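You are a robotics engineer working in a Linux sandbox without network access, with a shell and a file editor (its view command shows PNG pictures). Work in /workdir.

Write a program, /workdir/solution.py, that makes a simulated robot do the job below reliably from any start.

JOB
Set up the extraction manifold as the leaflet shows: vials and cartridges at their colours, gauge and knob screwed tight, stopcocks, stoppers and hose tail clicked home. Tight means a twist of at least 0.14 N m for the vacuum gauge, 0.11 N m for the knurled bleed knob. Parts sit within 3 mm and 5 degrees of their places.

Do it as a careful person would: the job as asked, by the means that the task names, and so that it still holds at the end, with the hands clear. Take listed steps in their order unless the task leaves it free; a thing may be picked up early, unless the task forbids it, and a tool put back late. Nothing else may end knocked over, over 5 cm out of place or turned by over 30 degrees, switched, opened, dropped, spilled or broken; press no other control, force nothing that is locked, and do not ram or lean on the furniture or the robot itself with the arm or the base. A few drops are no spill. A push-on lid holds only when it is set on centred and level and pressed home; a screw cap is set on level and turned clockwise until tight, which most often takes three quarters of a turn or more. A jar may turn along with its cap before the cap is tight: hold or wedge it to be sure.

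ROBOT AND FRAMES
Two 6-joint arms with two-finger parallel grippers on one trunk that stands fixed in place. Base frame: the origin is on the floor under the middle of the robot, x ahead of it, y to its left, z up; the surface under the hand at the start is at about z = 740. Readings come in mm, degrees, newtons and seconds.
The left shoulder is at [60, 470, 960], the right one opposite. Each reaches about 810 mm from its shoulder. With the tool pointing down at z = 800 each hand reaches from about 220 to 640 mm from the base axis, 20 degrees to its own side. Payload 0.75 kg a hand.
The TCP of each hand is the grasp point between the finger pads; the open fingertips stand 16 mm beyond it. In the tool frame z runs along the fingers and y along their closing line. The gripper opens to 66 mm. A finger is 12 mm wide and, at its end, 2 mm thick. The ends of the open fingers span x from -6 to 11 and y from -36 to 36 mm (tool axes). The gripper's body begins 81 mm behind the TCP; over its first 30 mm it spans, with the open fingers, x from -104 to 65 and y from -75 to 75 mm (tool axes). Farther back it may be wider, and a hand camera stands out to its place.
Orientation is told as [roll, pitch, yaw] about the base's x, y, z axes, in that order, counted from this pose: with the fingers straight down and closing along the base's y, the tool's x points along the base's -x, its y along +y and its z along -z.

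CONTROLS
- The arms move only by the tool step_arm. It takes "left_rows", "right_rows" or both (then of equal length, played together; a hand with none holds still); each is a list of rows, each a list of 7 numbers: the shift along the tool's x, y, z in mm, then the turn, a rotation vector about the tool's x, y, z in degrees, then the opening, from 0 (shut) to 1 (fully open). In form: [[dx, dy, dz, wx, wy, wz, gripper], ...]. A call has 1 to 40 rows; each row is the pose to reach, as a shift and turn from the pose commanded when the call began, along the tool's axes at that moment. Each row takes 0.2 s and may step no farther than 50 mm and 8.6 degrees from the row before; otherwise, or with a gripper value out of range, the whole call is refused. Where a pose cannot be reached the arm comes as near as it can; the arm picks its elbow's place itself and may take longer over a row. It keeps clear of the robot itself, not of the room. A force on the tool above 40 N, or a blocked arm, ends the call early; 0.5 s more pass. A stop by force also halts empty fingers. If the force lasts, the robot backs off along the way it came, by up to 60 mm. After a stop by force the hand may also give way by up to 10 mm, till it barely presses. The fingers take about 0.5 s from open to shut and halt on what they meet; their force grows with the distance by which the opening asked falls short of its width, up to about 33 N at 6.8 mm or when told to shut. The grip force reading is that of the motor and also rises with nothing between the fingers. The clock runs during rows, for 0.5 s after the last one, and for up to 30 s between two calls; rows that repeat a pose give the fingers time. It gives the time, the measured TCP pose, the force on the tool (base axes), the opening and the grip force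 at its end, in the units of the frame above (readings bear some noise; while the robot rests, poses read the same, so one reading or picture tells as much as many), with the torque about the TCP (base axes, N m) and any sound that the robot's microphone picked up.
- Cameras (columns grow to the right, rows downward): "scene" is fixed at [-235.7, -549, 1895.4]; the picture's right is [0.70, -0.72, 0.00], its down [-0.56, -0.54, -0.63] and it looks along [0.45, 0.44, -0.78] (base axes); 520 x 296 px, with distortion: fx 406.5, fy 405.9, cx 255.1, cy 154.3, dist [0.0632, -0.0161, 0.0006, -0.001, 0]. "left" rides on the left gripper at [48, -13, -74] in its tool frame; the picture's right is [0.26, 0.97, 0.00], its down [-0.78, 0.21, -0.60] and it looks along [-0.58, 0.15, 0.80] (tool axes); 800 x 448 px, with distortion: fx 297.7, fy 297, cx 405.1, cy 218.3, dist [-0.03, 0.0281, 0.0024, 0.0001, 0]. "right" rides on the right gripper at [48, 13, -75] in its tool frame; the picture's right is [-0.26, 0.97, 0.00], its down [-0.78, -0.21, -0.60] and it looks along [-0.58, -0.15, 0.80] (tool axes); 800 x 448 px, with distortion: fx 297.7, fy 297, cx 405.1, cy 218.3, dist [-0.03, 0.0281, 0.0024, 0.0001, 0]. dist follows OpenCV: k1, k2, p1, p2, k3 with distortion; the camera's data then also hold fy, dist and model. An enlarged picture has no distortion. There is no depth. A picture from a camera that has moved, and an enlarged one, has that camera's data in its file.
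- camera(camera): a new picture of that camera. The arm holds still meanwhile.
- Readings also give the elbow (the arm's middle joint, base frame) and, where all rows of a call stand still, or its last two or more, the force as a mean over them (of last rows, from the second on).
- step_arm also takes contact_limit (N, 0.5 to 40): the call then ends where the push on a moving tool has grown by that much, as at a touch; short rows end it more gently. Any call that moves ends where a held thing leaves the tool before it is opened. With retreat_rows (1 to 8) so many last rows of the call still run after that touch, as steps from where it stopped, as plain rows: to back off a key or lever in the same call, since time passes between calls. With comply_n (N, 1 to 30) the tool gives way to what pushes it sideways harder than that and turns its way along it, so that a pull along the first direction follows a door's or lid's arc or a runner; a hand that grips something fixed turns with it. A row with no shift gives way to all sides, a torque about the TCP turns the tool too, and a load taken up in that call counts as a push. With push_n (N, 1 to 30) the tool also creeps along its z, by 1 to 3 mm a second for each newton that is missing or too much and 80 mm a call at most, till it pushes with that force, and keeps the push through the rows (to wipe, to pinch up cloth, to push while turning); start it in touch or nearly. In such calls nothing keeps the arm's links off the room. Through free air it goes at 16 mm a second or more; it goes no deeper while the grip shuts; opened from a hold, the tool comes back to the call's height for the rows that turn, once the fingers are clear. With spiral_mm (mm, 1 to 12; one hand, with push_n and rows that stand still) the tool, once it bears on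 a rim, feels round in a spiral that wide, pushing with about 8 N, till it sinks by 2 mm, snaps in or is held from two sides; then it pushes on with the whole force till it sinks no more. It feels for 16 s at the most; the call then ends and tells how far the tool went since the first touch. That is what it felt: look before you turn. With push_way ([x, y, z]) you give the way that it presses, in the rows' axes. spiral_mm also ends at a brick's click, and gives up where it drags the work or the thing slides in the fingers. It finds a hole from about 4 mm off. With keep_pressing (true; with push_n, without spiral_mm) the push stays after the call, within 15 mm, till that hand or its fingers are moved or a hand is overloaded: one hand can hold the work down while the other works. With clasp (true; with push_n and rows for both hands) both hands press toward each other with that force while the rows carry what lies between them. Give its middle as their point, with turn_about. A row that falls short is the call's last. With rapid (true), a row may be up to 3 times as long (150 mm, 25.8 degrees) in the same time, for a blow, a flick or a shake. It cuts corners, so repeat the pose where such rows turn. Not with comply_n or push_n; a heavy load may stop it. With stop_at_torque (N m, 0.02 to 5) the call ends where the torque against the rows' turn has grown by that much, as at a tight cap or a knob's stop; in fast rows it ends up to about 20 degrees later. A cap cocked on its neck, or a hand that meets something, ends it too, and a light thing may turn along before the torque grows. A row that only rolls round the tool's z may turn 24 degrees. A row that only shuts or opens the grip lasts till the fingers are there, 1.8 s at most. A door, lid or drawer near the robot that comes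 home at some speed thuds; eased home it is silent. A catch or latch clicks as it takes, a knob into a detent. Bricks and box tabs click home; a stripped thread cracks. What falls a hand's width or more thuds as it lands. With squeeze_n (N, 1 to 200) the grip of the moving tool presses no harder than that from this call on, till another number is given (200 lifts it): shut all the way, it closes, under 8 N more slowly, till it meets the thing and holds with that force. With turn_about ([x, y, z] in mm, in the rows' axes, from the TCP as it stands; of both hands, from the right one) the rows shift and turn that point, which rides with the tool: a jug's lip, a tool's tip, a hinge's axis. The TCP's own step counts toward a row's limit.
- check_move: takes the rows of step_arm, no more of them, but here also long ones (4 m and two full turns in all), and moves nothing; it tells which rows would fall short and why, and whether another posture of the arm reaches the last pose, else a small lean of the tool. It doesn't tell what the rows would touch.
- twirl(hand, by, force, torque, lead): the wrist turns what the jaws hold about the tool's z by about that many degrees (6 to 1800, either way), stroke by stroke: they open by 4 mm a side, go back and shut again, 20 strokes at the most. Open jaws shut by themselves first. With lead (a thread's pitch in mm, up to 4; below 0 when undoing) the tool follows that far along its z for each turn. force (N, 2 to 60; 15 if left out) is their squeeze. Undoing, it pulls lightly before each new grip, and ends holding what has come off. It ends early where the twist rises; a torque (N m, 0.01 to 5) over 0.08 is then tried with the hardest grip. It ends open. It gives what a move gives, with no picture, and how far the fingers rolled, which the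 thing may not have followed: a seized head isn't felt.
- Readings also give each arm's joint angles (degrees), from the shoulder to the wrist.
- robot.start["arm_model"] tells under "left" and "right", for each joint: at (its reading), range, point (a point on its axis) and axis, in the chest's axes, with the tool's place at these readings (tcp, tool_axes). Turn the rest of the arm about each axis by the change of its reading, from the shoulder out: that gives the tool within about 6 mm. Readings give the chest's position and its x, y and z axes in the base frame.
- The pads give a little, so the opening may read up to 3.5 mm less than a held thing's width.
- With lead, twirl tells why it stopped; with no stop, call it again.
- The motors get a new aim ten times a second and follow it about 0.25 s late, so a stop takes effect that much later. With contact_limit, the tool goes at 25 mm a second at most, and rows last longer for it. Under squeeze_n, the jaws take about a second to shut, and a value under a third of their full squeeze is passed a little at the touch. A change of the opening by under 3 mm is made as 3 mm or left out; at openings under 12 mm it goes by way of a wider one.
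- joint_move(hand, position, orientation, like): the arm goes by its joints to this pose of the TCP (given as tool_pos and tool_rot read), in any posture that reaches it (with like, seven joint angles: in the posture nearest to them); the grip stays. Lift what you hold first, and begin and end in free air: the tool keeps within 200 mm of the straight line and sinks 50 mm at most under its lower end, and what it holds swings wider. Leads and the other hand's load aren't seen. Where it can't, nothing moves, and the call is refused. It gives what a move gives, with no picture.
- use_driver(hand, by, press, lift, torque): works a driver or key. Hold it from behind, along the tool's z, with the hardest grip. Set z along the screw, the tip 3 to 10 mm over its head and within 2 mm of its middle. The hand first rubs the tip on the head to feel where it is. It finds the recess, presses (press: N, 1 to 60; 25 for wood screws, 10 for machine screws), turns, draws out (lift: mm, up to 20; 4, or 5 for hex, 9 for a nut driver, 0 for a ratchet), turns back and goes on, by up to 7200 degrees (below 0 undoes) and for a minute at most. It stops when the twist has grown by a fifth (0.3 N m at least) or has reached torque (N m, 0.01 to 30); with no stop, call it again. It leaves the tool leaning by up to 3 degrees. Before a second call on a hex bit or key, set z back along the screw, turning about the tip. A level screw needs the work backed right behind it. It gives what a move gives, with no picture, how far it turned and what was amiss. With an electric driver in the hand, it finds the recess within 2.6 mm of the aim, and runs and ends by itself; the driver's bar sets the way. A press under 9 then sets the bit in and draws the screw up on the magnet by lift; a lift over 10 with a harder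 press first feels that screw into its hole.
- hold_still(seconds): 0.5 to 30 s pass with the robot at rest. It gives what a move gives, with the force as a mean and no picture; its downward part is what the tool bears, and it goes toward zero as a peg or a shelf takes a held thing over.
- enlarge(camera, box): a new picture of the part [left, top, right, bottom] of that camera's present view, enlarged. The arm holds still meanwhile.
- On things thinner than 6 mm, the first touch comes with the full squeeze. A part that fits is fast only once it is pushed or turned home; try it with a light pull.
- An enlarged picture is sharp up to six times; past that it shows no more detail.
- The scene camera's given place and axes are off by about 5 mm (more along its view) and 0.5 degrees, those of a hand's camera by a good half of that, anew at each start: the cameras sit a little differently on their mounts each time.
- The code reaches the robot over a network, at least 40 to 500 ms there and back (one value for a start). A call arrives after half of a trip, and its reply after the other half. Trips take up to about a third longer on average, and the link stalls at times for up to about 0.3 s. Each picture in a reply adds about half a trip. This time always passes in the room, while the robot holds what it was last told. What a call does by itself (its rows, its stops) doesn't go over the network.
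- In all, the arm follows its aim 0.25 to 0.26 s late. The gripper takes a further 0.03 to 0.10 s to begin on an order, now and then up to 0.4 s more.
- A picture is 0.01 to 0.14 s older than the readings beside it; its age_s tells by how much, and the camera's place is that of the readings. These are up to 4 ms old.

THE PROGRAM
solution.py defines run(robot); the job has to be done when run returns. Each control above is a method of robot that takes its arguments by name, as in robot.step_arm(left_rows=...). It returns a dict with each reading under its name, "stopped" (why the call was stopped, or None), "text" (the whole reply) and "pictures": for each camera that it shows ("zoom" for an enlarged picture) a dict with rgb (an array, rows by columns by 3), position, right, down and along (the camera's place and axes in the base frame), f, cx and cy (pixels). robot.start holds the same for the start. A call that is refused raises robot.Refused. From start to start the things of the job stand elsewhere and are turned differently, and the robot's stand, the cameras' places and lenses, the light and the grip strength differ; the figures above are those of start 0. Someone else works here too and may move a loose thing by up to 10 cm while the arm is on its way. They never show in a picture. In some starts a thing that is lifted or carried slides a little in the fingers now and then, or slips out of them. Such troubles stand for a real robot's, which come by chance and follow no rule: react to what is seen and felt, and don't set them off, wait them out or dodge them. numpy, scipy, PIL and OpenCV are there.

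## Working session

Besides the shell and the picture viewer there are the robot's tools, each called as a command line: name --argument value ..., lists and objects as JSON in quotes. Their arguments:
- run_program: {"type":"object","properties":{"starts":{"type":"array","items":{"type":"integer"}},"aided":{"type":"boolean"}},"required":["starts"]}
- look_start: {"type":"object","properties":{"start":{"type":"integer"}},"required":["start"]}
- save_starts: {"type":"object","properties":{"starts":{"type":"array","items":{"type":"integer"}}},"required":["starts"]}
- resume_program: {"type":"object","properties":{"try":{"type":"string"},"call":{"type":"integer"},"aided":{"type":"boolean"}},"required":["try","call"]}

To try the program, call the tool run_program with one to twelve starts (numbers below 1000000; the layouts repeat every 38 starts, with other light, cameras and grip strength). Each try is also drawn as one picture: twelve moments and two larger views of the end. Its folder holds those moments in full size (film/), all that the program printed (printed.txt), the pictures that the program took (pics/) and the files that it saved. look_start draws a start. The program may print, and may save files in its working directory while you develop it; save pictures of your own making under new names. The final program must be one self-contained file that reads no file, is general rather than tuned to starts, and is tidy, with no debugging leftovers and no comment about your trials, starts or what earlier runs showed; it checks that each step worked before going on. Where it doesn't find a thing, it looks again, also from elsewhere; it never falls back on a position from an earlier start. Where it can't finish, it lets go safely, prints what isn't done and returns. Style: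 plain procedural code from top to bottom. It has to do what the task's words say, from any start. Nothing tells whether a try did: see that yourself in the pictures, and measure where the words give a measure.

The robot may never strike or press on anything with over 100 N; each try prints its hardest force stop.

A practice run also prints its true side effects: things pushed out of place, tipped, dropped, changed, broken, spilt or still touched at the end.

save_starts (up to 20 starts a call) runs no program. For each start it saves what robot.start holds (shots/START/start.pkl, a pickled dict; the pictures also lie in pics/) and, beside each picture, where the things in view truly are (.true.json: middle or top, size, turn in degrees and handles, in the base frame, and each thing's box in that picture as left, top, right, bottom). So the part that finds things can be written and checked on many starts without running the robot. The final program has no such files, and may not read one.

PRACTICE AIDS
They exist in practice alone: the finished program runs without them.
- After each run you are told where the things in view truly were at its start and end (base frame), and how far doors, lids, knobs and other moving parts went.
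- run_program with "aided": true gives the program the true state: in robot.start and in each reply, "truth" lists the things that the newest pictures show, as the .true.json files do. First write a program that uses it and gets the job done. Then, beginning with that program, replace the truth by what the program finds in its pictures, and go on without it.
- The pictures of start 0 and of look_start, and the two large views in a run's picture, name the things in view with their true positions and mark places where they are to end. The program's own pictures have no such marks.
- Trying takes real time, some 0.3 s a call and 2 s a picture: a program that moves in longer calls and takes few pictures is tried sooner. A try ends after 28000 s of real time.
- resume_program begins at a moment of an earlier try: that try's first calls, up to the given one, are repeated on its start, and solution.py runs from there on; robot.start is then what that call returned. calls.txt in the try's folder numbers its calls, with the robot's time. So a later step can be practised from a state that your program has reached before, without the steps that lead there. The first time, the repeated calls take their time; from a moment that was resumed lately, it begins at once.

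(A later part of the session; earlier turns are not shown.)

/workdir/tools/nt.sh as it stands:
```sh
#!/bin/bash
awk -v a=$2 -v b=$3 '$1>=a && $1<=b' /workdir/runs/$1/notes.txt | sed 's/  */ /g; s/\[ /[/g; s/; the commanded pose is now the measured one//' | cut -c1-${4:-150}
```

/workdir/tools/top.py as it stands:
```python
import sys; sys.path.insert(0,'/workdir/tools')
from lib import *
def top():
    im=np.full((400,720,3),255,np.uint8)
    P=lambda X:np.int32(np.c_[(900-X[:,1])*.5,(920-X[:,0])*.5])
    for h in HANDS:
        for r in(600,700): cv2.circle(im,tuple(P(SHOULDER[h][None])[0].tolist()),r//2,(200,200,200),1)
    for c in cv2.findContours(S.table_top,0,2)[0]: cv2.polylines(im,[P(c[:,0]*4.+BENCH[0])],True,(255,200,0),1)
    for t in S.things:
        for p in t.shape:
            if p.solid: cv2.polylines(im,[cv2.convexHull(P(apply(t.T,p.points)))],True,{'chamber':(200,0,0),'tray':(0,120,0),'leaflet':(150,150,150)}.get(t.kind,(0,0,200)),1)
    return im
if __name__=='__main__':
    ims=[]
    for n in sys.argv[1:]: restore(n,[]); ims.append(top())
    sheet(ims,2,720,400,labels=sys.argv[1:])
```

```bash
cd /workdir; cat src/90_job.py
```

```text
# ------------------------------------------------------------------ when things go otherwise

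def seek_nearby(view, plate):
    """Seeks a plate round its last place and makes sure of it in a closer view; tells whether it was found."""
    on_chamber = plate.kind in SEAT_HEIGHTS and within(known("chamber")[0], plate.T[:2, 3], 40)
    for height in [TABLE + SEAT_HEIGHTS[plate.kind], TABLE] if on_chamber else [TABLE]:
        fit = seek_plate(plate.kind, view, plate.T[:2, 3] + [[-150], [150]], height)
        if fit:
            T = level(*fit.T[:2, 3], height, yaw_of(fit.T))
            for closer in close_views(apply(T @ inv(plate.T), middle_of(plate)), 1, 1.3, S.things, (220, 280)):
                fit = fit_plate([closer], plate, T, 10)
                if fit.there:
                    move_plate(plate, fit.T)
                    plate.stay = Record(height=height)
                    return True
    return False


def relocate(plate):
    """Finds a plate anew near where it was; tells whether it has moved."""
    before = plate.T
    for attempt in range(6):
        point = middle_of(plate) + np.r_[S.random.normal(0, 15 * attempt, 2), 0]
        for view in close_views(point, 1, 1, S.things, (250 + 25 * attempt, 330 + 25 * attempt), 15):
            if refit_plate([view], plate, 10 if plate.kind == "chamber" else 3) or refit_plate([view], plate, 16) or seek_nearby(view, plate):
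                return norm(gap(before, plate.T) * [1, 1, 1, 100, 100, 100]) > 4
    raise Trouble(f"the {plate.kind} is nowhere to be seen")


def pin_down(hand, chamber):
    """Measures the chamber's pose from three sides, since one view may take the inner edge of a glass wall for the outer."""
    for _ in range(3):
        views = overlook(hand, [apply(chamber.T, [x, 0, 0])[:2] for x in (70, 10, 40)])
        if views and refit_plate(views, chamber, 10):
            return
        relocate(chamber)


def plate_under(thing):
    kinds = ["chamber"] if thing.kind in PLATES else PLATES
    under = [t for t in S.things if t.kind in kinds and t.T[2, 3] < thing.T[2, 3] - 2 and within(t, thing.T[:2, 3], 0)]
    return max(under, key=lambda t: t.T[2, 3], default=None)


def look_again(thing, with_plate):
    """Looks closely where a thing should be, and seeks it if it isn't there; if asked, at the plate under it first."""
    plate = plate_under(thing)
    if plate and with_plate:
        relocate(plate)
    if thing.kind in PLATES:
        relocate(thing)
        return
    fit = inspect(thing.kind, middle_of(thing), True, thing)
    if not fit and plate and not with_plate and relocate(plate):
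        fit = inspect(thing.kind, middle_of(thing), True, thing)
    if fit:
        take_fit(thing, fit)
        thing.sure = True
    else:
        S.things = [t for t in S.things if t is not thing]
        search(middle_of(thing))


def dropped_into(place, thing):
    """The pose that a thing takes when it settles in a place that it is nearly in."""
    seat = pose_at(place)
    return pose(swing(thing.T[:3, 2], seat[:3, 2]) @ thing.T[:3, :3], seat[:3, 3])


def lay(hand, place):
    """Lets go of the held thing, which has been put in its place."""
    thing = S.held[hand].thing
    let_go(hand)
    thing.tried, thing.handle_seen, thing.tamped = [], False, 0
    thing.T, thing.mode, thing.sure = dropped_into(place, thing), place.mode, False
    if thing.kind in PLATES:
        thing.T, thing.stay = pose_at(place), Record(height=TABLE + SEAT_HEIGHTS[thing.kind] * bool(place.plate))


def any_stance(hand, place):
    """Places over the same spot for the held thing as it sits in a hand that points downward."""
    held, floor = S.held[hand], TABLE + TRAY_TOP * within(known("tray")[0], pose_at(place)[:2, 3], 0)
    for tilt in (0, 25, -25):
        R = pose(about(2, S.random.uniform(-1.5, 1.5)) @ about(1, tilt * DEG) @ TOOL_DOWN)
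        lowest = apply(R @ held.grip, np.vstack([p.points for p in held.thing.shape]))[:, 2].min()
        fall = max(0, lowest + 2 - apply(R, hand_balls(FULL_OPENING)[:, :3])[:, 2].min())
        middle = apply(R @ held.grip, EZ * HEIGHT[held.thing.kind] / 2)
        yield place_on(None, shift(*pose_at(place)[:2, 3] - middle[:2], floor + fall - lowest) @ R @ held.grip, 0, cost=15 + fall)


def set_aside(hand):
    """Puts the held thing down wherever the hand can."""
    thing = S.held[hand].thing
    if thing.kind in PLATES:
        places = [place_on(None, thing.origin, 0)]
    else:
        spots = free_spots(thing, 40)
        places = free_holes(thing) + spots + [place for spot in spots[::4] for place in any_stance(hand, spot)]
    place = min(places, key=lambda p: rate_turns(hand, p)[1].min() + p.cost)
    put(hand, place)
    lay(hand, place)


def withdraw(hand):
    """Backs a hand out of whatever it may be touching."""
    ease(hand)
    held = S.held[hand]
    if held and not gripping(hand, held.radius):
        S.held[hand], S.load[hand] = None, 0.
        if norm((held.thing.T - pose_at(held.place))[:3, 3]) < 15:
            held.thing.T = dropped_into(held.place, held.thing)
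    if not S.held[hand] and S.opening[hand] == 0:
        set_fingers(hand, min(FULL_OPENING, S.width[hand] + 14))
    ways = np.array([shift(0, 0, 20) @ tool(hand), tool(hand) @ shift(0, 0, -30)][:1 if S.held[hand] else 2])
    q = joints_for(hand, ways)
    q = q[leeway(q) > -3 * DEG]
    if len(q) and room_at(hand, S.q[hand][None])[0] < 15:
        follow(hand, q[room_at(hand, q).argmax()][None], 7, learn=False)
    resync(hand)


def back_off():
    for hand in HANDS:
        if not parked(hand):
            withdraw(hand)


def empty_hands():
    for hand in HANDS:
        if S.held[hand]:
            set_aside(hand)


# ------------------------------------------------------------------ the job

SEAT_HEIGHTS = {"carrier": 8., "cover": 91.}
CARRIER_FLOOR = 4.


def seats():
    """For each step of the leaflet, the kinds of things that it takes and their places."""
    chamber, carrier, cover = (known(kind)[0] for kind in ("chamber", "carrier", "cover"))
    return [[("hose tail", place_on(chamber, shift(*STUDS["hose tail"], BLOCK_TOP), 9.6))],
            [(kind, place_on(chamber, shift(*STUDS[kind], BLOCK_TOP + thread.turns * thread.pitch), 10.9 - thread.turns * thread.pitch, 22))
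             for kind, thread in THREADS.items()],
            [("carrier", place_on(chamber, shift(0, 0, SEAT_HEIGHTS["carrier"]), RIM - SEAT_HEIGHTS["carrier"], 128))],
            [(colour + " vial", place_on(carrier, shift(*at, CARRIER_FLOOR), CARRIER_TOP - CARRIER_FLOOR, 122)) for colour, at in PORTS.items()],
            [("cover", place_on(chamber, shift(0, 0, SEAT_HEIGHTS["cover"]), RIM - SEAT_HEIGHTS["cover"], 44))],
            [("stopper", place_on(cover, shift(*at, PORT_TOP - 8), 8)) for at in SPARE_PORTS],
            [("stopcock", place_on(cover, shift(*at, PORT_TOP - 8), 8)) for at in PORTS.values()],
            [(colour + " cartridge", place_on(cover, shift(*at, PORT_TOP + 20), 10)) for colour, at in PORTS.items()]]


def in_place(thing, goal):
    off = gap(pose_at(goal), thing.T)
    note("  off", thing.kind, off * [1, 1, 1, 57, 57, 57])
    if thing.turned > 90 * DEG:
        return norm(off[:2]) < 9 and thing.T[2, 2] > .9
    if thing.kind in THREADS:
        off[2] -= np.clip(off[2], goal.sunk - 10.9, 0)
    if thing.kind in SNAPPING:
        off[2] -= np.clip(off[2], 0, 1.5)
    if thing.kind == "hose tail":  # it can stand no nearer than 11 mm beside its stud
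        return norm(off[:2]) < 8 and abs(off[2]) < 3 and norm(off[3:5]) < 14 * DEG
    if thing.kind == "cover":  # it can't lie level at this height but with its plug in the chamber
        return norm(off[:2]) < 7 and abs(off[2]) < 3 and norm(off[3:5]) < 1.5 * DEG and abs(off[5]) < 4 * DEG
    near, level_enough = (1.9, 2 * DEG) if thing.kind == "carrier" else (2.6, 6 * DEG)
    facing = thing.kind not in KEYED or abs(off[5]) < min(level_enough, 3.5 * DEG)
    return norm(off[:2]) < near and abs(off[2]) < 3 and norm(off[3:5]) < level_enough and facing


def next_thing(kind, goal):
    """The thing of this kind to go on with: one that is already at the goal or on its way, else the handiest."""
    if not any(not t.home for t in known(kind)):
        search()
    loose = [t for t in known(kind) if not t.home]
    if not loose:
        raise Trouble(f"no {kind} is to be found")
    return min(loose, key=lambda t: (norm(t.T[:3, 3] - pose_at(goal)[:3, 3]) > 15, len(t.tried), -t.T[2, 2] // .5))


def carry(thing, goal):
    """Takes a thing one move nearer to its goal; tells whether it is now there."""
    kind, move = thing.kind, plan(thing, goal)
    if not move:
        thing.tried.append((None, np.eye(4)))
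        pushed = lies_loose(thing) and shove(thing)
        if pushed and pushed is not thing:
            look_again(pushed, False)
        raise Trouble(f"there is no grip for the {kind}")
    hand, final = move.hand, move.place is goal and not goal.mode
    if kind in PLATES:
        if thing.stay.height == TABLE:
            thing.origin = thing.T
        pin_down(hand, goal.plate)
    take(thing, move)
    put(hand, move.place)
    if final and family(kind) == "cartridge" and last_click() == "pop":
        glide(hand, shift(0, 0, 25) @ tool(hand), 6, learn=False)
        raise Trouble(f"the stopcock under the {kind} has come loose")
    if final and kind in SNAPPING and (kind != "stopcock" or thing.handle_seen):
        press(hand, S.held[hand].grip[:3, 3], (14, 19, 23, 27))
    lay(hand, move.place)
    thing.fast = final and kind in SNAPPING and last_click() == "snap"
    if not refit(hand, thing) and not thing.fast:
        raise Trouble(f"the {kind} has not stayed where it was put")
    if final and (kind == "carrier" or not in_place(thing, goal)):
        seen = thing.T
        refit_plate([take_view(hand, corners(goal.plate), 1)], goal.plate, 1.5 if kind in PLATES else 3)
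        thing.T = seen
        if not in_place(thing, goal) and not thing.fast:
            raise Trouble(f"the {kind} does not sit in its place")
    return final


def advance(thing, goal):
    """Does the next thing that a part or plate needs; tells whether it is now in its place and fast."""
    kind = thing.kind
    if not thing.fast:
        if kind in RESTS and not thing.sure and (kind == "stopcock" and not thing.handle_seen or thing.T[2, 2] < .9):
            look_again(thing, False)
            return False
        if (thing.tamped == 2 or not in_place(thing, goal)) and not carry(thing, goal):
            return False
    if kind in SNAPPING and not thing.fast:
        if kind == "stopcock" and not thing.handle_seen and not thing.sure:
            return False
        thing.T, thing.tamped = dropped_into(goal, thing), thing.tamped + 1
        tamp(thing)
        thing.fast = last_click() == "snap"
        if not thing.fast:
            raise Trouble(f"the {kind} has not clicked home")
    if family(kind) == "cartridge" and last_click() == "pop":
        raise Trouble(f"the stopcock under the {kind} has come loose")
    if kind in THREADS:
        screw(thing)
        relocate(goal.plate)
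    return True


def mend_stopcock(cartridge, goal):
    """Sets the stopcock anew that has come loose under a cartridge, after taking that off."""
    if norm((cartridge.T - pose_at(goal))[:3, 3]) < 15:
        carry(cartridge, spare_place(cartridge))
    stopcock = min(known("stopcock"), key=lambda t: norm((t.T - pose_at(goal))[:3, 3]))
    stopcock.home, stopcock.fast, stopcock.sure, stopcock.handle_seen = None, False, False, False
    deliver("stopcock", place_on(goal.plate, shift(*goal.at[:2, 3], PORT_TOP - 8), 8))
    S.heard = ""


def deliver(kind, goal):
    """Gets a thing of this kind into its place, by as many moves and new attempts as it takes."""
    troubles, doubted, S.heard = 0, None, ""
    for _ in range(40):
        thing = None
        try:
            empty_hands()
            if doubted:
                doubted, lost = None, doubted
                look_again(lost, True)
            thing = next_thing(kind, goal)
            S.tag = kind
            if family(kind) == "cartridge" and last_click() == "pop":
                mend_stopcock(thing, goal)
            if advance(thing, goal):
                thing.home = goal
                note("DONE", kind)
                return
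        except Trouble:
            note("!!", sys.exc_info()[1])
            troubles += 1 if thing else 3
            if troubles > 9:
                raise
            doubted = thing or doubted
            back_off()
    raise Trouble(f"the {kind} could not be brought to its place")


def fetch_awkward_parts():
    """Brings those parts nearer that would be out of reach behind the finished manifold."""
    manifold = Record(T=known("chamber")[0].T, shape=MANIFOLD)
    for _ in range(8):
        awkward = [t for t in S.things if family(t.kind) in ("stopper", "stopcock", "cartridge") and shut_in(t, manifold)]
        if not awkward:
            return
        thing = min(awkward, key=lambda t: len(t.tried))
        note("awkward", thing.kind, middle_of(thing))
        try:
            empty_hands()
            if thing.sure:
                thing.sure = False
                if not plan(thing, spare_place(thing)):
                    slide_chamber(crowding(thing))
                carry(thing, spare_place(thing))
            else:
                look_again(thing, False)
        except Trouble:
            note("!!", sys.exc_info()[1])
            back_off()


def far_first(step):
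    return sorted(step, key=lambda seat: -min(norm(pose_at(seat[1])[:3, 3] - SHOULDER[hand]) for hand in HANDS))


def clear_hands():
    for hand in HANDS:
        for action in (withdraw, set_aside, let_go, park):
            try:
                if S.held[hand] or action in (withdraw, park):
                    action(hand)
            except Trouble as trouble:
                print(trouble)


def do_steps(undone):
    """Takes the leaflet's steps in their order, and strikes off what is done."""
    steps = seats()
    undone[:] = [kind for step in steps for kind, _ in step]
    fetch_awkward_parts()
    slide_chamber(strain_at(list(STUDS.values()), [EASY_REACH[kind] for kind in STUDS]))
    for step in steps:
        if step[0][0] == "carrier":
            slide_chamber(strain_at(list(PORTS.values()), EASY_REACH["port"]), for_good=True)
        for kind, goal in far_first(step):
            deliver(kind, goal)
            undone.remove(kind)


def run(robot):
    undone = ["all steps"]
    try:
        begin(robot)
        survey()
        do_steps(undone)
        print("The manifold is set up.")
    except Trouble as trouble:
        print(f"Stopped: {trouble}. Not done: {', '.join(undone)}.")
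    clear_hands()
```

```bash
cd /workdir; cat src/75_grips.py; sed -n 1,260p src/80_handle.py
```

```text
# ------------------------------------------------------------------ choosing grips

# Where each thing can be held: a round piece's radius, and its lower and upper end.
HOLDS = {"carrier": [(9, 58, 94)], "cover": [(11.9, 40, 61.5)], "vial": [(14.1, 50, 92)], "cartridge": [(11.1, 22, 78)],
         "stopcock": [(6, 8, 37.5)], "stopper": [(6.5, 8, 24.5)], "hose tail": [(8, .5, 14), (5, 20, 38)],
         "knob": [(12.9, 12.5, 23), (8.9, 0, 12)], "gauge": [(22, 15.6, 36), (8, 0, 15.6)]}
AZIMUTHS = pose(about(2, np.arange(24) * 15 * DEG))
SET_DOWN = {"vial": ["upright", "lying"], "cartridge": ["lying"], "stopcock": ["lying"], "stopper": ["lying"],
            "gauge": ["upright", "lying"], "knob": ["upright", "lying"], "hose tail": ["upright", "leaning"]}
KEYED = ("stopcock", "cover", "carrier")
SNAPPING = ("hose tail", "stopper", "stopcock")
MANIFOLD = [block(240, 110, 0, 135), block(108, 110, 0, BLOCK_TOP, (174, 0)),
            *[drum(None, (radius, 0), (radius, top), at=STUDS[kind]) for kind, radius, top in (("gauge", 23, 78), ("knob", 13, 66), ("hose tail", 8, 78))]]
FINGERTIP, PAD_MIDDLE = 16.5, 1.8
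CLOSED_BLADE = np.array([(x, z) for z in np.arange(FINGERTIP, -40, -2.5)
                         for x in np.linspace(-2.7 - .34 * (FINGERTIP - z), 7.2 + .2 * (FINGERTIP - z), 5 + int((FINGERTIP - z) / 6))])


def pad_length(G, low, high):
    """How long a stretch of a piece's axis lies between the pads when the thing has the pose G in the tool's frame."""
    x, _, z = apply(G, np.arange(low + .25, high, .5)[:, None] * EZ).T
    return .5 * ((z < FINGERTIP - .5) & (z > -12) & (x > -2.7 - .2 * (FINGERTIP - z)) & (x < 7.2 + .15 * (FINGERTIP - z))).sum()


def grips_for(kind):
    """The ways to hold a kind of thing: its poses in the tool's frame, by grip and azimuth, with their costs."""
    name = family(kind)
    if name in S.grips:
        return S.grips[name]
    found = []
    for radius, low, high in HOLDS[name]:
        wider = Record(T=np.eye(4), shape=[p for p in SHAPES[kind] if p.solid and abs(p.points[:, :2]).max() > radius + .6])
        sweep = [side * (radius + wider_by) for side in (-1, 1) for wider_by in (.5, 3.5, 6.5)]
        balls = np.vstack([hand_balls(2 * radius + 1), *[np.insert(CLOSED_BLADE, [1, 2], [y, 0], 1) for y in sweep]])
        azimuths = AZIMUTHS if name in KEYED else AZIMUTHS[:1]
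        for tilt in np.arange(-6, 7) * 10 if kind in PLATES else np.arange(-15, 19) * 10:
            alike = []
            for depth in (1.5, 4, 8, 14) if abs(tilt % 180 - 90) < 70 else (8,):
                for height in np.linspace(low + 3, high - 3, 2 + int(min(high - low, 36) / 7)):
                    G = shift(PAD_MIDDLE, 0, FINGERTIP - depth) @ pose(about(1, np.pi + tilt * DEG)) @ shift(0, 0, -height)
                    length = pad_length(G, low, high)
                    palm = apply(G, [[0, 0, 0], [0, 0, HEIGHT[kind]]])[:, 2].min()
                    if length >= 6 and palm > -62 and all(norm(G[:3, 3] - other[:3, 3]) > 3 for other in alike):
                        alike.append(G)
                        room = clearance(apply(inv(G @ azimuths), balls[:, :3]), balls[:, 3], [wider] * bool(wider.shape), -1e3)
                        cost = 14 / length + 1.2 / (depth * abs(np.cos(tilt * DEG)) * .5 + depth * .5 + 1)
                        cost += (radius < HOLDS[name][0][0]) * (5 if name == "hose tail" else 1)
                        cost = np.where(room > 1.2, cost + (name == "stopcock") * np.maximum(3 - room, 0), np.inf)
                        if np.isfinite(cost).any():
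                            found.append((G @ AZIMUTHS, cost + np.zeros(24), radius, tilt, height))
    if name in SNAPPING:  # as a last resort, a small part that lies can be taken by its ends
        for side, depth in ((-1, 2), (1, 2), (-1, 4.5), (1, 4.5)):
            G = shift(PAD_MIDDLE, 0, FINGERTIP - depth) @ pose(about(0, side * np.pi / 2)) @ shift(0, 0, -HEIGHT[kind] / 2)
            found.append((G @ AZIMUTHS, np.full(24, 9 + 2 / depth), HEIGHT[kind] / 2, 180, 0))
    S.grips[name] = Record(**dict(zip(("G", "cost", "radius", "tilt", "height"), map(np.array, zip(*found)))))
    return S.grips[name]


def opening_for(radius):
    return min(FULL_OPENING, 2 * (radius + (4 if S.cramped else 7)))


def stand_off(kind, G):
    """How far the hand must draw back from a grip to be clear of the thing."""
    ends = apply(G, [[0, 0, 0], [0, 0, HEIGHT[kind]]])[..., 2].min(-1)
    return np.clip(FINGERTIP + 12 + HOLDS[family(kind)][0][0] * np.hypot(G[..., 0, 2], G[..., 1, 2]) - ends, 32, 100)


def rate_tools(hand, T, back, opening, lift, but):
    """Costs of tool poses T (n x 4 x 4) that the hand must reach from so far back and from above; inf where it can't."""
    cost, balls, slack = np.full(len(T), np.inf), hand_balls(opening), S.cramped
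    good = np.flatnonzero((balls[:, :3] @ T[:, 2, :3].T + T[:, 2, 3] - balls[:, 3:] * 1.15).min(0) > TABLE + .2 - slack)
    good = good[leeway(backward(hand, T[good])) > -6 * DEG * bool(slack)]
    T, back = T[good], np.broadcast_to(back, len(cost))[good]
    q = joints_for(hand, np.stack([T, T @ pose(p=-back[:, None] * EZ), shift(0, 0, lift) @ T]))
    free = leeway(q).min(0)
    keep = (free > (-3 if slack else 3) * DEG) & (abs(q - q[0]).max((0, 2)) < 50 * DEG)
    good, q, free = good[keep], q[:, keep], free[keep]
    if len(good):
        fingers, body = room_at(hand, q[0], but, opening, False, True)
        keep = (fingers > -slack) & (body > 3 - slack)
        good, q, free, fingers, body = good[keep], q[:, keep], free[keep], fingers[keep], body[keep]
    if len(good):
        away = np.minimum(*[np.minimum(*room_at(hand, stop, but, opening, False, True)) for stop in q[1:]])
        stretch = np.maximum(45 * DEG - q[:, :, 2].min(0), 0) / (13 * DEG)
        cost[good] = np.where(away > 3 - 2 * slack, 3 / (fingers.clip(-1) + 2) - 3 * (fingers + 1).clip(None, 0) + 10 / (body + 1) + 8 / (abs(away) + 1) + stretch ** 2
                              + (np.maximum(14 * DEG - free, 0) / (8 * DEG)) ** 2 + (q[0, :, 3] / 2) ** 2, np.inf)
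    return cost


def rate_grips(thing, poses, hand, allowed, lift=25.):
    """Costs (pose, grip, azimuth) of a hand's having the thing at the poses, with those grips that are allowed."""
    grips = grips_for(thing.kind)
    cost = np.full((len(poses), *grips.cost.shape), np.inf)
    for radius in set(grips.radius):
        chosen = np.broadcast_to(allowed, grips.cost.shape) & (grips.radius == radius)[:, None]
        tools, back = inv(grips.G[chosen]), stand_off(thing.kind, grips.G[chosen])
        cost[:, chosen] = [rate_tools(hand, T @ tools, back, opening_for(radius), lift, [thing]) for T in poses]
    return cost


def staleness(thing, hand, G):
    """A cost for grips that are like those which have been tried in vain."""
    return sum(2 * np.exp(-(norm(gap(grip, G)[..., 3:]) / .4) ** 2) for tried, grip in thing.tried if tried == hand)


def place_on(plate, at, sunk, lift=25., mode=None, cost=0.):
    """A place for a thing: its pose on a plate (None: in the base frame), how deep it goes in, and from how high."""
    return Record(plate=plate, at=at, sunk=sunk, lift=lift, mode=mode, cost=cost)


def pose_at(place):
    return place.plate.T @ place.at if place.plate else place.at


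def free_holes(thing):
    """The places for a thing in those holes of the tray that are empty."""
    tray = known("tray")[0]
    holes = [place_on(tray, shift(x, y, TRAY_TOP) @ mode.T, mode.sunk, 25, mode)
             for mode in RESTS[thing.kind] if mode.sunk for x, y in TRAY_HOLES]
    others = [t for t in S.things if t.kind in RESTS and t is not thing]
    holes = [hole for hole in holes if not any(within(t, pose_at(hole)[:2, 3], 12) for t in others)]
    return sorted(holes, key=lambda hole: norm(pose_at(hole)[:3, 3] - SHOULDER["left"]))


def free_spots(thing, count):
    """Some places for a thing on bare spots of the table and the tray."""
    spots = S.random.uniform(*BENCH, (6000, 2))
    ring = spots[:, None] + np.r_[[[0, 0]], CIRCLE[::3], CIRCLE[::6] / 2] * (HEIGHT[thing.kind] / 2 + 16)
    tray = known("tray")[0]
    on_tray = within(tray, ring, -2).all(1)
    floor = np.where(on_tray, tray.T[2, 3] + TRAY_TOP, TABLE)
    level_ground = look_up(S.table_top, (spots[:, None] + CIRCLE[::4] * (HEIGHT[thing.kind] / 2 + 30) - BENCH[0]) / 4, 0).all(1)
    X = np.concatenate([ring, np.broadcast_to(floor[:, None, None] + 5, (*ring.shape[:2], 1))], 2)
    room = clearance(X, 0, obstacles(thing), 0)
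    apart = np.max([norm(spots - SHOULDER[h][:2]) for h in HANDS], 0)
    good = np.flatnonzero((on_tray | level_ground) & (room > 4))
    good = good[np.argsort(apart[good] + S.random.uniform(0, 160, len(good)))[:count]]
    modes = [m for m in RESTS[thing.kind] if m.name in SET_DOWN[family(thing.kind)]]
    return [place_on(None, level(*spots[k], floor[k], S.random.uniform(0, 2 * np.pi)) @ mode.T, 0, 25, mode,
                     (mode.name != "upright") * 2 + on_tray[k] * 1.5)
            for k in good for mode in [modes[S.random.integers(len(modes))]]]


def spare_place(thing):
    places = free_holes(thing) or free_spots(thing, 1)
    if not places:
        raise Trouble(f"there is no room to put the {thing.kind} down")
    return places[0]


def shut_in(thing, manifold):
    """Whether no hand could take a part from where it is once the manifold stands."""
    things, grips = S.things, grips_for(thing.kind)
    S.things, S.cramped = [t for t in things if t.kind in ("tray", "leaflet")] + [manifold], 1
    least = min(rate_grips(thing, thing.T[None], hand, np.isfinite(grips.cost)).min() for hand in HANDS)
    S.things = things
    return not np.isfinite(least)


def plan(thing, goal):
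    """The next move on a thing's way to its goal; if there is none, with the fingers opened less and less room to spare."""
    for S.cramped in (0, 1, 2.5):  # by so many mm
        move = best_move(thing, goal)
        if move:
            return move
    return None


def best_move(thing, goal):
    """The hand, its grip, and the place to take a thing to next."""
    grips, keyed = grips_for(thing.kind), thing.kind in KEYED
    tilt = grips.tilt[:, None]
    setting = np.where(abs(tilt) <= 70, (tilt / 45) ** 2 + .5 * (tilt < 0), np.inf)
    blind = 2.5 * (thing.kind == "stopcock") * (apply(grips.G, [0, -12, 18])[..., 0] < 5)  # the camera can't see the handle

    def any_way_round(cost):
        return cost if keyed else cost.min(-1, keepdims=True)

    taking = {h: grips.cost + rate_grips(thing, thing.T[None], h, np.isfinite(grips.cost))[0] + staleness(thing, h, grips.G) for h in HANDS}
    placing = {h: setting + blind + any_way_round(rate_grips(thing, pose_at(goal)[None], h, np.isfinite(setting), goal.lift)[0])
               for h in HANDS}
    moves = [(cost.min(), h, cost, goal) for h in HANDS for cost in [taking[h] + placing[h]]]
    if not all(np.isfinite(list(costs.values())).any() for costs in (taking, placing)):
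        note("no grip", thing.kind, np.min(list(taking.values())), np.min(list(placing.values())))
        return None

    def by_way_of(stops):
        poses = np.array([pose_at(stop) for stop in stops])
        tools = {h: rate_grips(thing, poses, h, np.isfinite(np.minimum(taking[h], placing[h])).any(1, keepdims=True)) for h in HANDS}
        for k, stop in enumerate(stops):
            for a in range(24 if keyed and stop.plate else 1):
                there = {h: np.roll(tools[h][k], a, -1) for h in HANDS}
                onward = min(30 + norm(poses[k, :2, 3] - pose_at(goal)[:2, 3]) / 50, *[(grips.cost + placing[h] + there[h]).min() for h in HANDS])
                for h in HANDS:
                    cost = taking[h] + any_way_round(there[h]) + (setting if stop.plate else 0)
                    yield cost.min() + stop.cost + onward + 1, h, cost, Record(**{**vars(stop), "at": stop.at @ AZIMUTHS[a]})

    for worth, count in ((9, 0), (16, 20), (24, 60)) if thing.kind in RESTS else ():
        if min(m[0] for m in moves) > worth:
            stops = free_spots(thing, count) if count else free_holes(thing)[:3] + [Record(**{**vars(goal), "cost": 2})] * keyed
            moves += by_way_of(stops) if stops else []
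    total, hand, cost, place = min(moves, key=lambda m: m[0])
    if not np.isfinite(total):
        return None
    k, a = np.unravel_index(cost.argmin(), cost.shape)
    note("plan", thing.kind, hand, "tilt", grips.tilt[k], "height", grips.height[k], "grip", grips.cost[k, a], "take", taking[hand][k, a], "total", total,
         "direct", min(m[0] for m in moves[:2]), place is not goal and (place.mode and place.mode.name, pose_at(place)[:3, 3].round()))
    return Record(hand=hand, G=grips.G[k, a], radius=grips.radius[k], place=place)


# ------------------------------------------------------------------ taking and putting

WEIGHT = {"carrier": .15, "cover": .25, "gauge": .1, "vial": .03}
ASIDES = lattice(10, 10, 21, 21)
PAD = np.array([PAD_MIDDLE, 0, 10])
PLATE_FEET = np.c_[oblong(210, 80), np.zeros(4)]


def corners(thing):
    return apply(thing.T, np.vstack([p.points[::3] for p in thing.shape]))


def move_plate(plate, T):
    """Gives a plate a new pose, along with all that rides on it."""
    for thing in obstacles(*S.unknown, plate):
        if thing.T[2, 3] > plate.T[2, 3] + 2 and within(plate, thing.T[:2, 3], 0):
            thing.T = T @ inv(plate.T) @ thing.T
    plate.T = T


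def things_before(view, thing):
    """The things that may hide a thing in a view."""
    eye = camera_of(view)[:3, 3]
    if thing.kind in PLATES:
        return [t for t in S.things if t.kind in RESTS or t.kind == "cover" and t.T[2, 3] > thing.T[2, 3] + 50]
    return [t for t in S.things if t.kind in RESTS and t is not thing and norm(middle_of(t) - eye) < norm(middle_of(thing) - eye)]


def fit_plate(views, plate, start, doubt):
    """Fits a plate to views from a pose that may be so many mm off."""
    views, cameras = [masked(v, things_before(v, plate)) for v in views], [camera_of(v) for v in views]
    scale = max(v.f / norm(middle_of(plate) - C[:3, 3]) for v, C in zip(views, cameras))
    reaches = np.geomspace(np.clip((doubt + 1) * scale, 6, 40), 2, 5)
    fit = fit_shape(views, cameras, plate.shape, start, spread(start, [doubt, doubt, 1.2], [.3, .3, doubt / 2]), reaches, .5 * (len(views) > 1))
    note("  plate", plate.kind, fit.share, fit.counts, gap(plate.T, fit.T) * [1, 1, 1, 57, 57, 57],
         "sd", np.sqrt(np.diag(np.linalg.inv(fit.firmness + 1e-3 * np.eye(6))))[[0, 1, 2, 5]] * [1, 1, 1, 57])
    fit.there = None if fit.counts.sum() <= 40 else bool(fit.share > .55)
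    return fit


def refit_plate(views, plate, doubt=3):
    """Corrects a plate's pose; tells whether it is there, or gives None if too little of it shows."""
    lying_flat = plate.T[2, 2] > np.cos(1.5 * DEG)
    fit = fit_plate(views, plate, level(*plate.T[:2, 3], plate.stay.height, yaw_of(plate.T)) if lying_flat else plate.T, doubt)
    if fit.there:
        move_plate(plate, fit.T)
    return fit.there


def refit(hand, thing):
    """Looks at a thing from where the hand stands and corrects its pose; tells whether it is there."""
    view = take_view(hand, corners(thing), 3.2)
    if thing.kind in PLATES:
        return refit_plate([view], thing)
    for doubt in (5, 12):
        fit = fit_part(thing.kind, thing.T, [masked(view, things_before(view, thing))], (doubt, doubt, 1.2), (2, 2, 8))
        if fit.rating > .45:
            break
    note("  refit", thing.kind, fit.rating, fit.share, fit.counts[0], fit.T[:3, 3] - thing.T[:3, 3], gap(thing.T, fit.T)[3:] / DEG, fit.T[2])
    if fit.rating > .45:
        thing.T, thing.handle_seen = fit.T, getattr(fit, "handle_seen", False)
    return fit.rating > .45


def check_grip(hand):
    """Looks how the held thing sits in the fingers; tells whether it was seen."""
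    held = S.held[hand]
    view = take_view(hand, corners(held.thing), 4)

    def fitter(grip):
        fits = []
        for slide, lean in ((2, 0), (6, 0), (5, 14), (5, -14), (5, 30), (5, -30)):
            start = shift(*PAD) @ pose(about(1, lean * DEG)) @ shift(*-PAD) @ grip
            slack = spread(start, [slide, .3, slide], [.7, 1.5 * slide, .7], apply(inv(start), PAD))
            slack[5, 5] += (5 * DEG) ** 2
            fits.append(fit_shape([view], [mount(hand)], held.thing.shape, start, slack, np.geomspace(min(slide * view.f / 48, 60), 2, 6)))
            if fits[-1].share > .72:
                break
        return max(fits, key=lambda f: f.share + .04 * (f is fits[0]) - .3 * angle_between(f.T[:3, 2], grip[:3, 2]))

    fit = with_handle(fitter, [view], [mount(hand)], held.thing.kind, held.grip)
    note("  grip", held.thing.kind, 0, fit.share, fit.counts[0], fit.T[:3, 3] - held.grip[:3, 3], turn_vector(fit.T[:3, :3] @ held.grip[:3, :3].T) / DEG)
    if fit.share > .48:
        held.grip, held.thing.T = fit.T, tool(hand) @ fit.T
    held.thing.handle_seen = fit.share > .48 and getattr(fit, "handle_seen", False)
    return fit.share > .48


def centred(G):
    """The pose that a round thing takes in the tool's frame when the fingers close on it."""
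    axis, nearest = G[:3, 2], G[:3, 3] + G[:3, 2] * dot(G[:3, 2], PAD - G[:3, 3])
    if abs(axis[1]) > .7:
        return G
    return shift(*nearest * [1, 0, 1]) @ pose(swing(axis, axis * [1, 0, 1])) @ shift(*-nearest) @ G


def gripping(hand, radius):
    return abs(S.width[hand] + 1.3 - 2 * radius) < 3.6


def reach_for(thing, move):
    """Brings the open fingers round a thing, after a last look at it."""
    hand, back, believed = move.hand, stand_off(thing.kind, move.G), thing.T
    activate(hand)
    travel(hand, joints_for(hand, thing.T @ inv(move.G) @ shift(0, 0, -back)), opening_for(move.radius))
    if not refit(hand, thing):
        raise Trouble(f"the {thing.kind} is not where it was")
    T = thing.T @ inv(move.G)
    if norm(gap(believed @ inv(move.G), T)[:3]) > 4:
        if not np.isfinite(rate_tools(hand, T[None], back, opening_for(move.radius), 25, [thing])[0]):
            raise Trouble(f"the {thing.kind} needs another grip")
    glide(hand, T @ shift(0, 0, 8 - back))
    arrive(hand, T, EZ[None] * 10, .9)


def lift_clear(hand):
    """Lifts the held thing straight up, out of whatever it stands in."""
    heights = np.arange(25, 140, 20)
    q = joints_for(hand, pose(p=heights[:, None] * EZ) @ tool(hand))
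    reached = np.minimum.accumulate(leeway(q)) > 0
    room = room_at(hand, q[reached]) if reached.any() else [0]
    glide(hand, shift(0, 0, heights[np.minimum(room, 8).argmax()]) @ tool(hand), 7)


def take(thing, move):
    """Grips a thing, lightly at first, and lifts it."""
    hand = move.hand
    thing.tried.append((hand, move.G))
    reach_for(thing, move)
    grip = centred(inv(tool(hand)) @ thing.T)
    for squeeze in (8, 200):
        reply = set_fingers(hand, 0, squeeze_n=squeeze)
        note("  closed", S.width[hand], "of", 2 * move.radius, reply[hand + "_grasp_force"])
        if not gripping(hand, move.radius):
            raise Trouble(f"the fingers missed the {thing.kind}")
    S.held[hand] = Record(thing=thing, grip=grip, planned=move.G, radius=move.radius, place=move.place)
    S.load[hand], thing.turned = WEIGHT.get(family(thing.kind), 0.), 0.
    lift_clear(hand)
    if not gripping(hand, move.radius):
        raise Trouble(f"the {thing.kind} slipped out")
    check_grip(hand)


def let_go(hand):
    """Opens the fingers and draws the hand back."""
    held = S.held[hand]
    ease(hand)
    S.held[hand], S.load[hand] = None, 0.
    set_fingers(hand, opening_for(held.radius))
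    resync(hand)
    glide(hand, tool(hand) @ shift(0, 0, -stand_off(held.thing.kind, held.grip)))


def rate_turns(hand, place):
    """The turns about its own axis with which the held thing can be brought to a place, and their costs."""
    held = S.held[hand]
    turns = AZIMUTHS[:1] if held.thing.kind in KEYED else AZIMUTHS
    off = gap(inv(held.grip), inv(held.planned))
    as_planned = norm(off[:3]) < 5 and norm(off[3:]) < 10 * DEG
    for grip in [held.grip] + [held.planned] * int(as_planned):
        cost = rate_tools(hand, pose_at(place) @ turns @ inv(grip), stand_off(held.thing.kind, grip),
                          opening_for(held.radius), place.lift, [held.thing])
        if np.isfinite(cost).any():
            break
    return turns, cost


def look_over(hand, place):
    """Looks at the held thing and at the plate below it from one spot, so that the camera's errors cancel."""
    held = S.held[hand]
    if not check_grip(hand) and not gripping(hand, held.radius):
        raise Trouble(f"the {held.thing.kind} slipped out")
    if place.plate and held.thing.kind in RESTS:
        mouth = pose_at(place)[:3, 3] + EZ * place.sunk
        if not refit_plate([take_view(hand, mouth, 1.5)], place.plate) and refit_plate([take_view(hand, mouth, 1)], place.plate) is False:
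            raise Trouble(f"the {place.plate.kind} is not where it was")


def next_aside(hand, misses):
    """The likeliest offset of a hole from where it was seen, given the points at which the held thing has met its rim."""
    sight = unit(S.held[hand].thing.T[:3, 3] - (tool(hand) @ mount(hand))[:3, 3])
    draws = S.random.normal(size=(3000, 5))
    holes = (.7 * draws[:, :3] + 1.2 * draws[:, 3:4] * sight) * np.exp(.35 * draws[:, 4:])
    likely = np.ones(len(holes))
    for miss in misses:
        off, height = norm((miss - holes)[:, :2]), (miss - holes)[:, 2]
        likely *= (1 - .93 * np.exp(-(off / 1.3) ** 4)) * (.1 + np.exp(-2 * (height - np.clip(off - 2.4, -2.4, 0)) ** 2))
    return ASIDES[(likely @ (norm(ASIDES - holes[:, None, :2]) < 1.2)).argmax()] * bool(misses)


def last_click():
    """Whether a part was last heard to snap home or to pop loose; empty if neither."""
    return max(("", "snap", "pop"), key=lambda click: S.heard.rfind(click) if click else -1)


def lean_on(hand, T, force, point):
    reply = bear_down(hand, T, force, point)
    if S.held[hand] and not gripping(hand, S.held[hand].radius) and last_click() != "snap":
        raise Trouble(f"the {S.held[hand].thing.kind} slipped out")
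    return reply


def sink(hand, seat, lowest, hardest=10):
    """Lowers the held thing to so far above its seat, bearing down where it sticks; gives the height that it reaches."""
    held, force = S.held[hand], 0
    height, held.touch = held.thing.T[2, 3] - seat[2, 3], held.thing.T
    while height > lowest + .8 and force <= hardest:
        before, reach = height, .5 if force else min(5, height - lowest + .5)
        reply = lean_on(hand, shift(0, 0, height - reach) @ seat @ inv(held.grip), force, held.grip[:3, 3])
        height = held.thing.T[2, 3] - seat[2, 3]
        held.touch = held.touch if force else held.thing.T
        note("  sink", force, held.thing.T[:3, 3] - seat[:3, 3], reply[hand + "_contact_force"], S.width[hand])
        if reply["stopped"]:
            break
        force = 0 if before - height > (2 if force else reach * .6) else force + 5
    return height


def press(hand, point, forces):
    """Presses down harder and harder, till a snap is heard or the hand gives way."""
    T = tool(hand)
    for force in forces:
        if last_click() == "snap":
            break
        reply = lean_on(hand, T, force, point)
        note("  press", force, apply(tool(hand), point) - apply(T, point), reply[hand + "_contact_force"], S.width[hand])
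        if reply["stopped"] or norm(apply(tool(hand), point) - apply(T, point)) > 4:
            break


def raise_to(hand, seat):
    """Takes the held thing straight up to the height of a pose."""
    ease(hand)
    glide(hand, shift(0, 0, seat[2, 3] - S.held[hand].thing.T[2, 3]) @ tool(hand), 6, learn=False)


def entered(hand, place, depth):
    """Lowers the held plate so far into the chamber; tells whether all its corners have gone in, rather than tilted on the rim."""
    sink(hand, pose_at(place), place.sunk - depth, 5)
    seen = check_grip(hand)
    note("  corners", apply(inv(pose_at(place)) @ S.held[hand].thing.T, PLATE_FEET)[:, 2] - place.sunk)
    return seen and apply(inv(pose_at(place)) @ S.held[hand].thing.T, PLATE_FEET)[:, 2].max() < place.sunk - depth + 2.7


def lower_in(hand, place):
    """Lowers the carrier or the cover into the chamber, edging away from the side on which it catches."""
    held, chamber = S.held[hand], place.plate

    def hover(height):
        arrive(hand, shift(0, 0, height) @ pose_at(place) @ inv(held.grip), apply(held.grip, PLATE_FEET), 1.)

    for _ in range(4):
        glide(hand, shift(0, 0, place.sunk + 12) @ pose_at(place) @ inv(held.grip), 16)
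        resync(hand)
        look_over(hand, place)
        hover(place.sunk + 3.5)
        if entered(hand, place, 5) and entered(hand, place, 13):
            break
```

```bash
cd /workdir; tools/nt.sh 030_start31 930 1030 200 | head -50; python tools/top.py 030_start31 030_start36 030_start28
```

```text
935 plate chamber 0.68 [123] [-0.21 -0.69 -1.61 0.12 0.27 0.37] sd [0.46 1.06 3.63 0.27]
935 DONE knob
935 slide 0.00 0.00 0 None
935 off carrier [-311.79 -96.16 -7.37 0.03 -0.52 1.61]
935 plan carrier left tilt 0 height 71.00 grip 0.63 take 1.32 total 1.97 direct 1.97 False
954 plate chamber 0.88 [253 193 213] [0.7 1.28 2.38 -0.14 -0.2 -0.38] sd [0.21 0.23 0.25 0.03]
959 plate carrier 0.81 [267] [0.37 0.32 0.27 0.04 0.04 -0. ] sd [0.05 0.13 0.15 0.04]
964 arrive [2.09 0.77 -1.16]
966 arrive [1.72 0.53 0.31]
967 arrive [-0.67 -1.01 0.48]
969 closed 17.60 of 18 9.40
970 closed 17.20 of 18 33.10
973 grip carrier 0 0.90 294 [-0.52 0.04 0.38] [-0.03 -0.27 0.03]
973 turn 0.67
973 !! no free way for the left arm
980 turn 0.66
982 grip carrier 0 0.90 295 [0.01 -0.01 -0.01] [0.01 0.01 0. ]
986 arrive [-0.78 0.64 -0.82]
988 sink 0 [2.05 -0.13 -0.38] [2.7, -0.3, 14.6] 17.20
994 plate carrier 0.86 [220] [-0.27 1.74 0.2 0.07 0.12 -0.03] sd [0.1 0.27 0.28 0.06]
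994 off carrier [-312.17 -97.78 -8.7 0.24 -0.2 1.96]
994 plan carrier left tilt 0 height 71.00 grip 0.63 take 1.29 total 1.94 direct 1.94 False
1007 plate chamber 0.90 [184 160 144] [-0.29 0.16 -0.18 0.36 0.02 0.02] sd [0.23 0.22 0.26 0.04]
1014 plate carrier 0.80 [266] [0.39 0.22 -0.09 -0.05 -0.05 -0.12] sd [0.05 0.12 0.14 0.04]
1018 arrive [-0.42 -0.49 -0.17]
1020 closed 17.60 of 18 8.90
1022 closed 17.20 of 18 32.80
1024 grip carrier 0 0.90 292 [-0.09 -0.16 0.07] [0.14 -0.27 -0.33]
1024 turn 0.67
1024 !! no free way for the left arm
```

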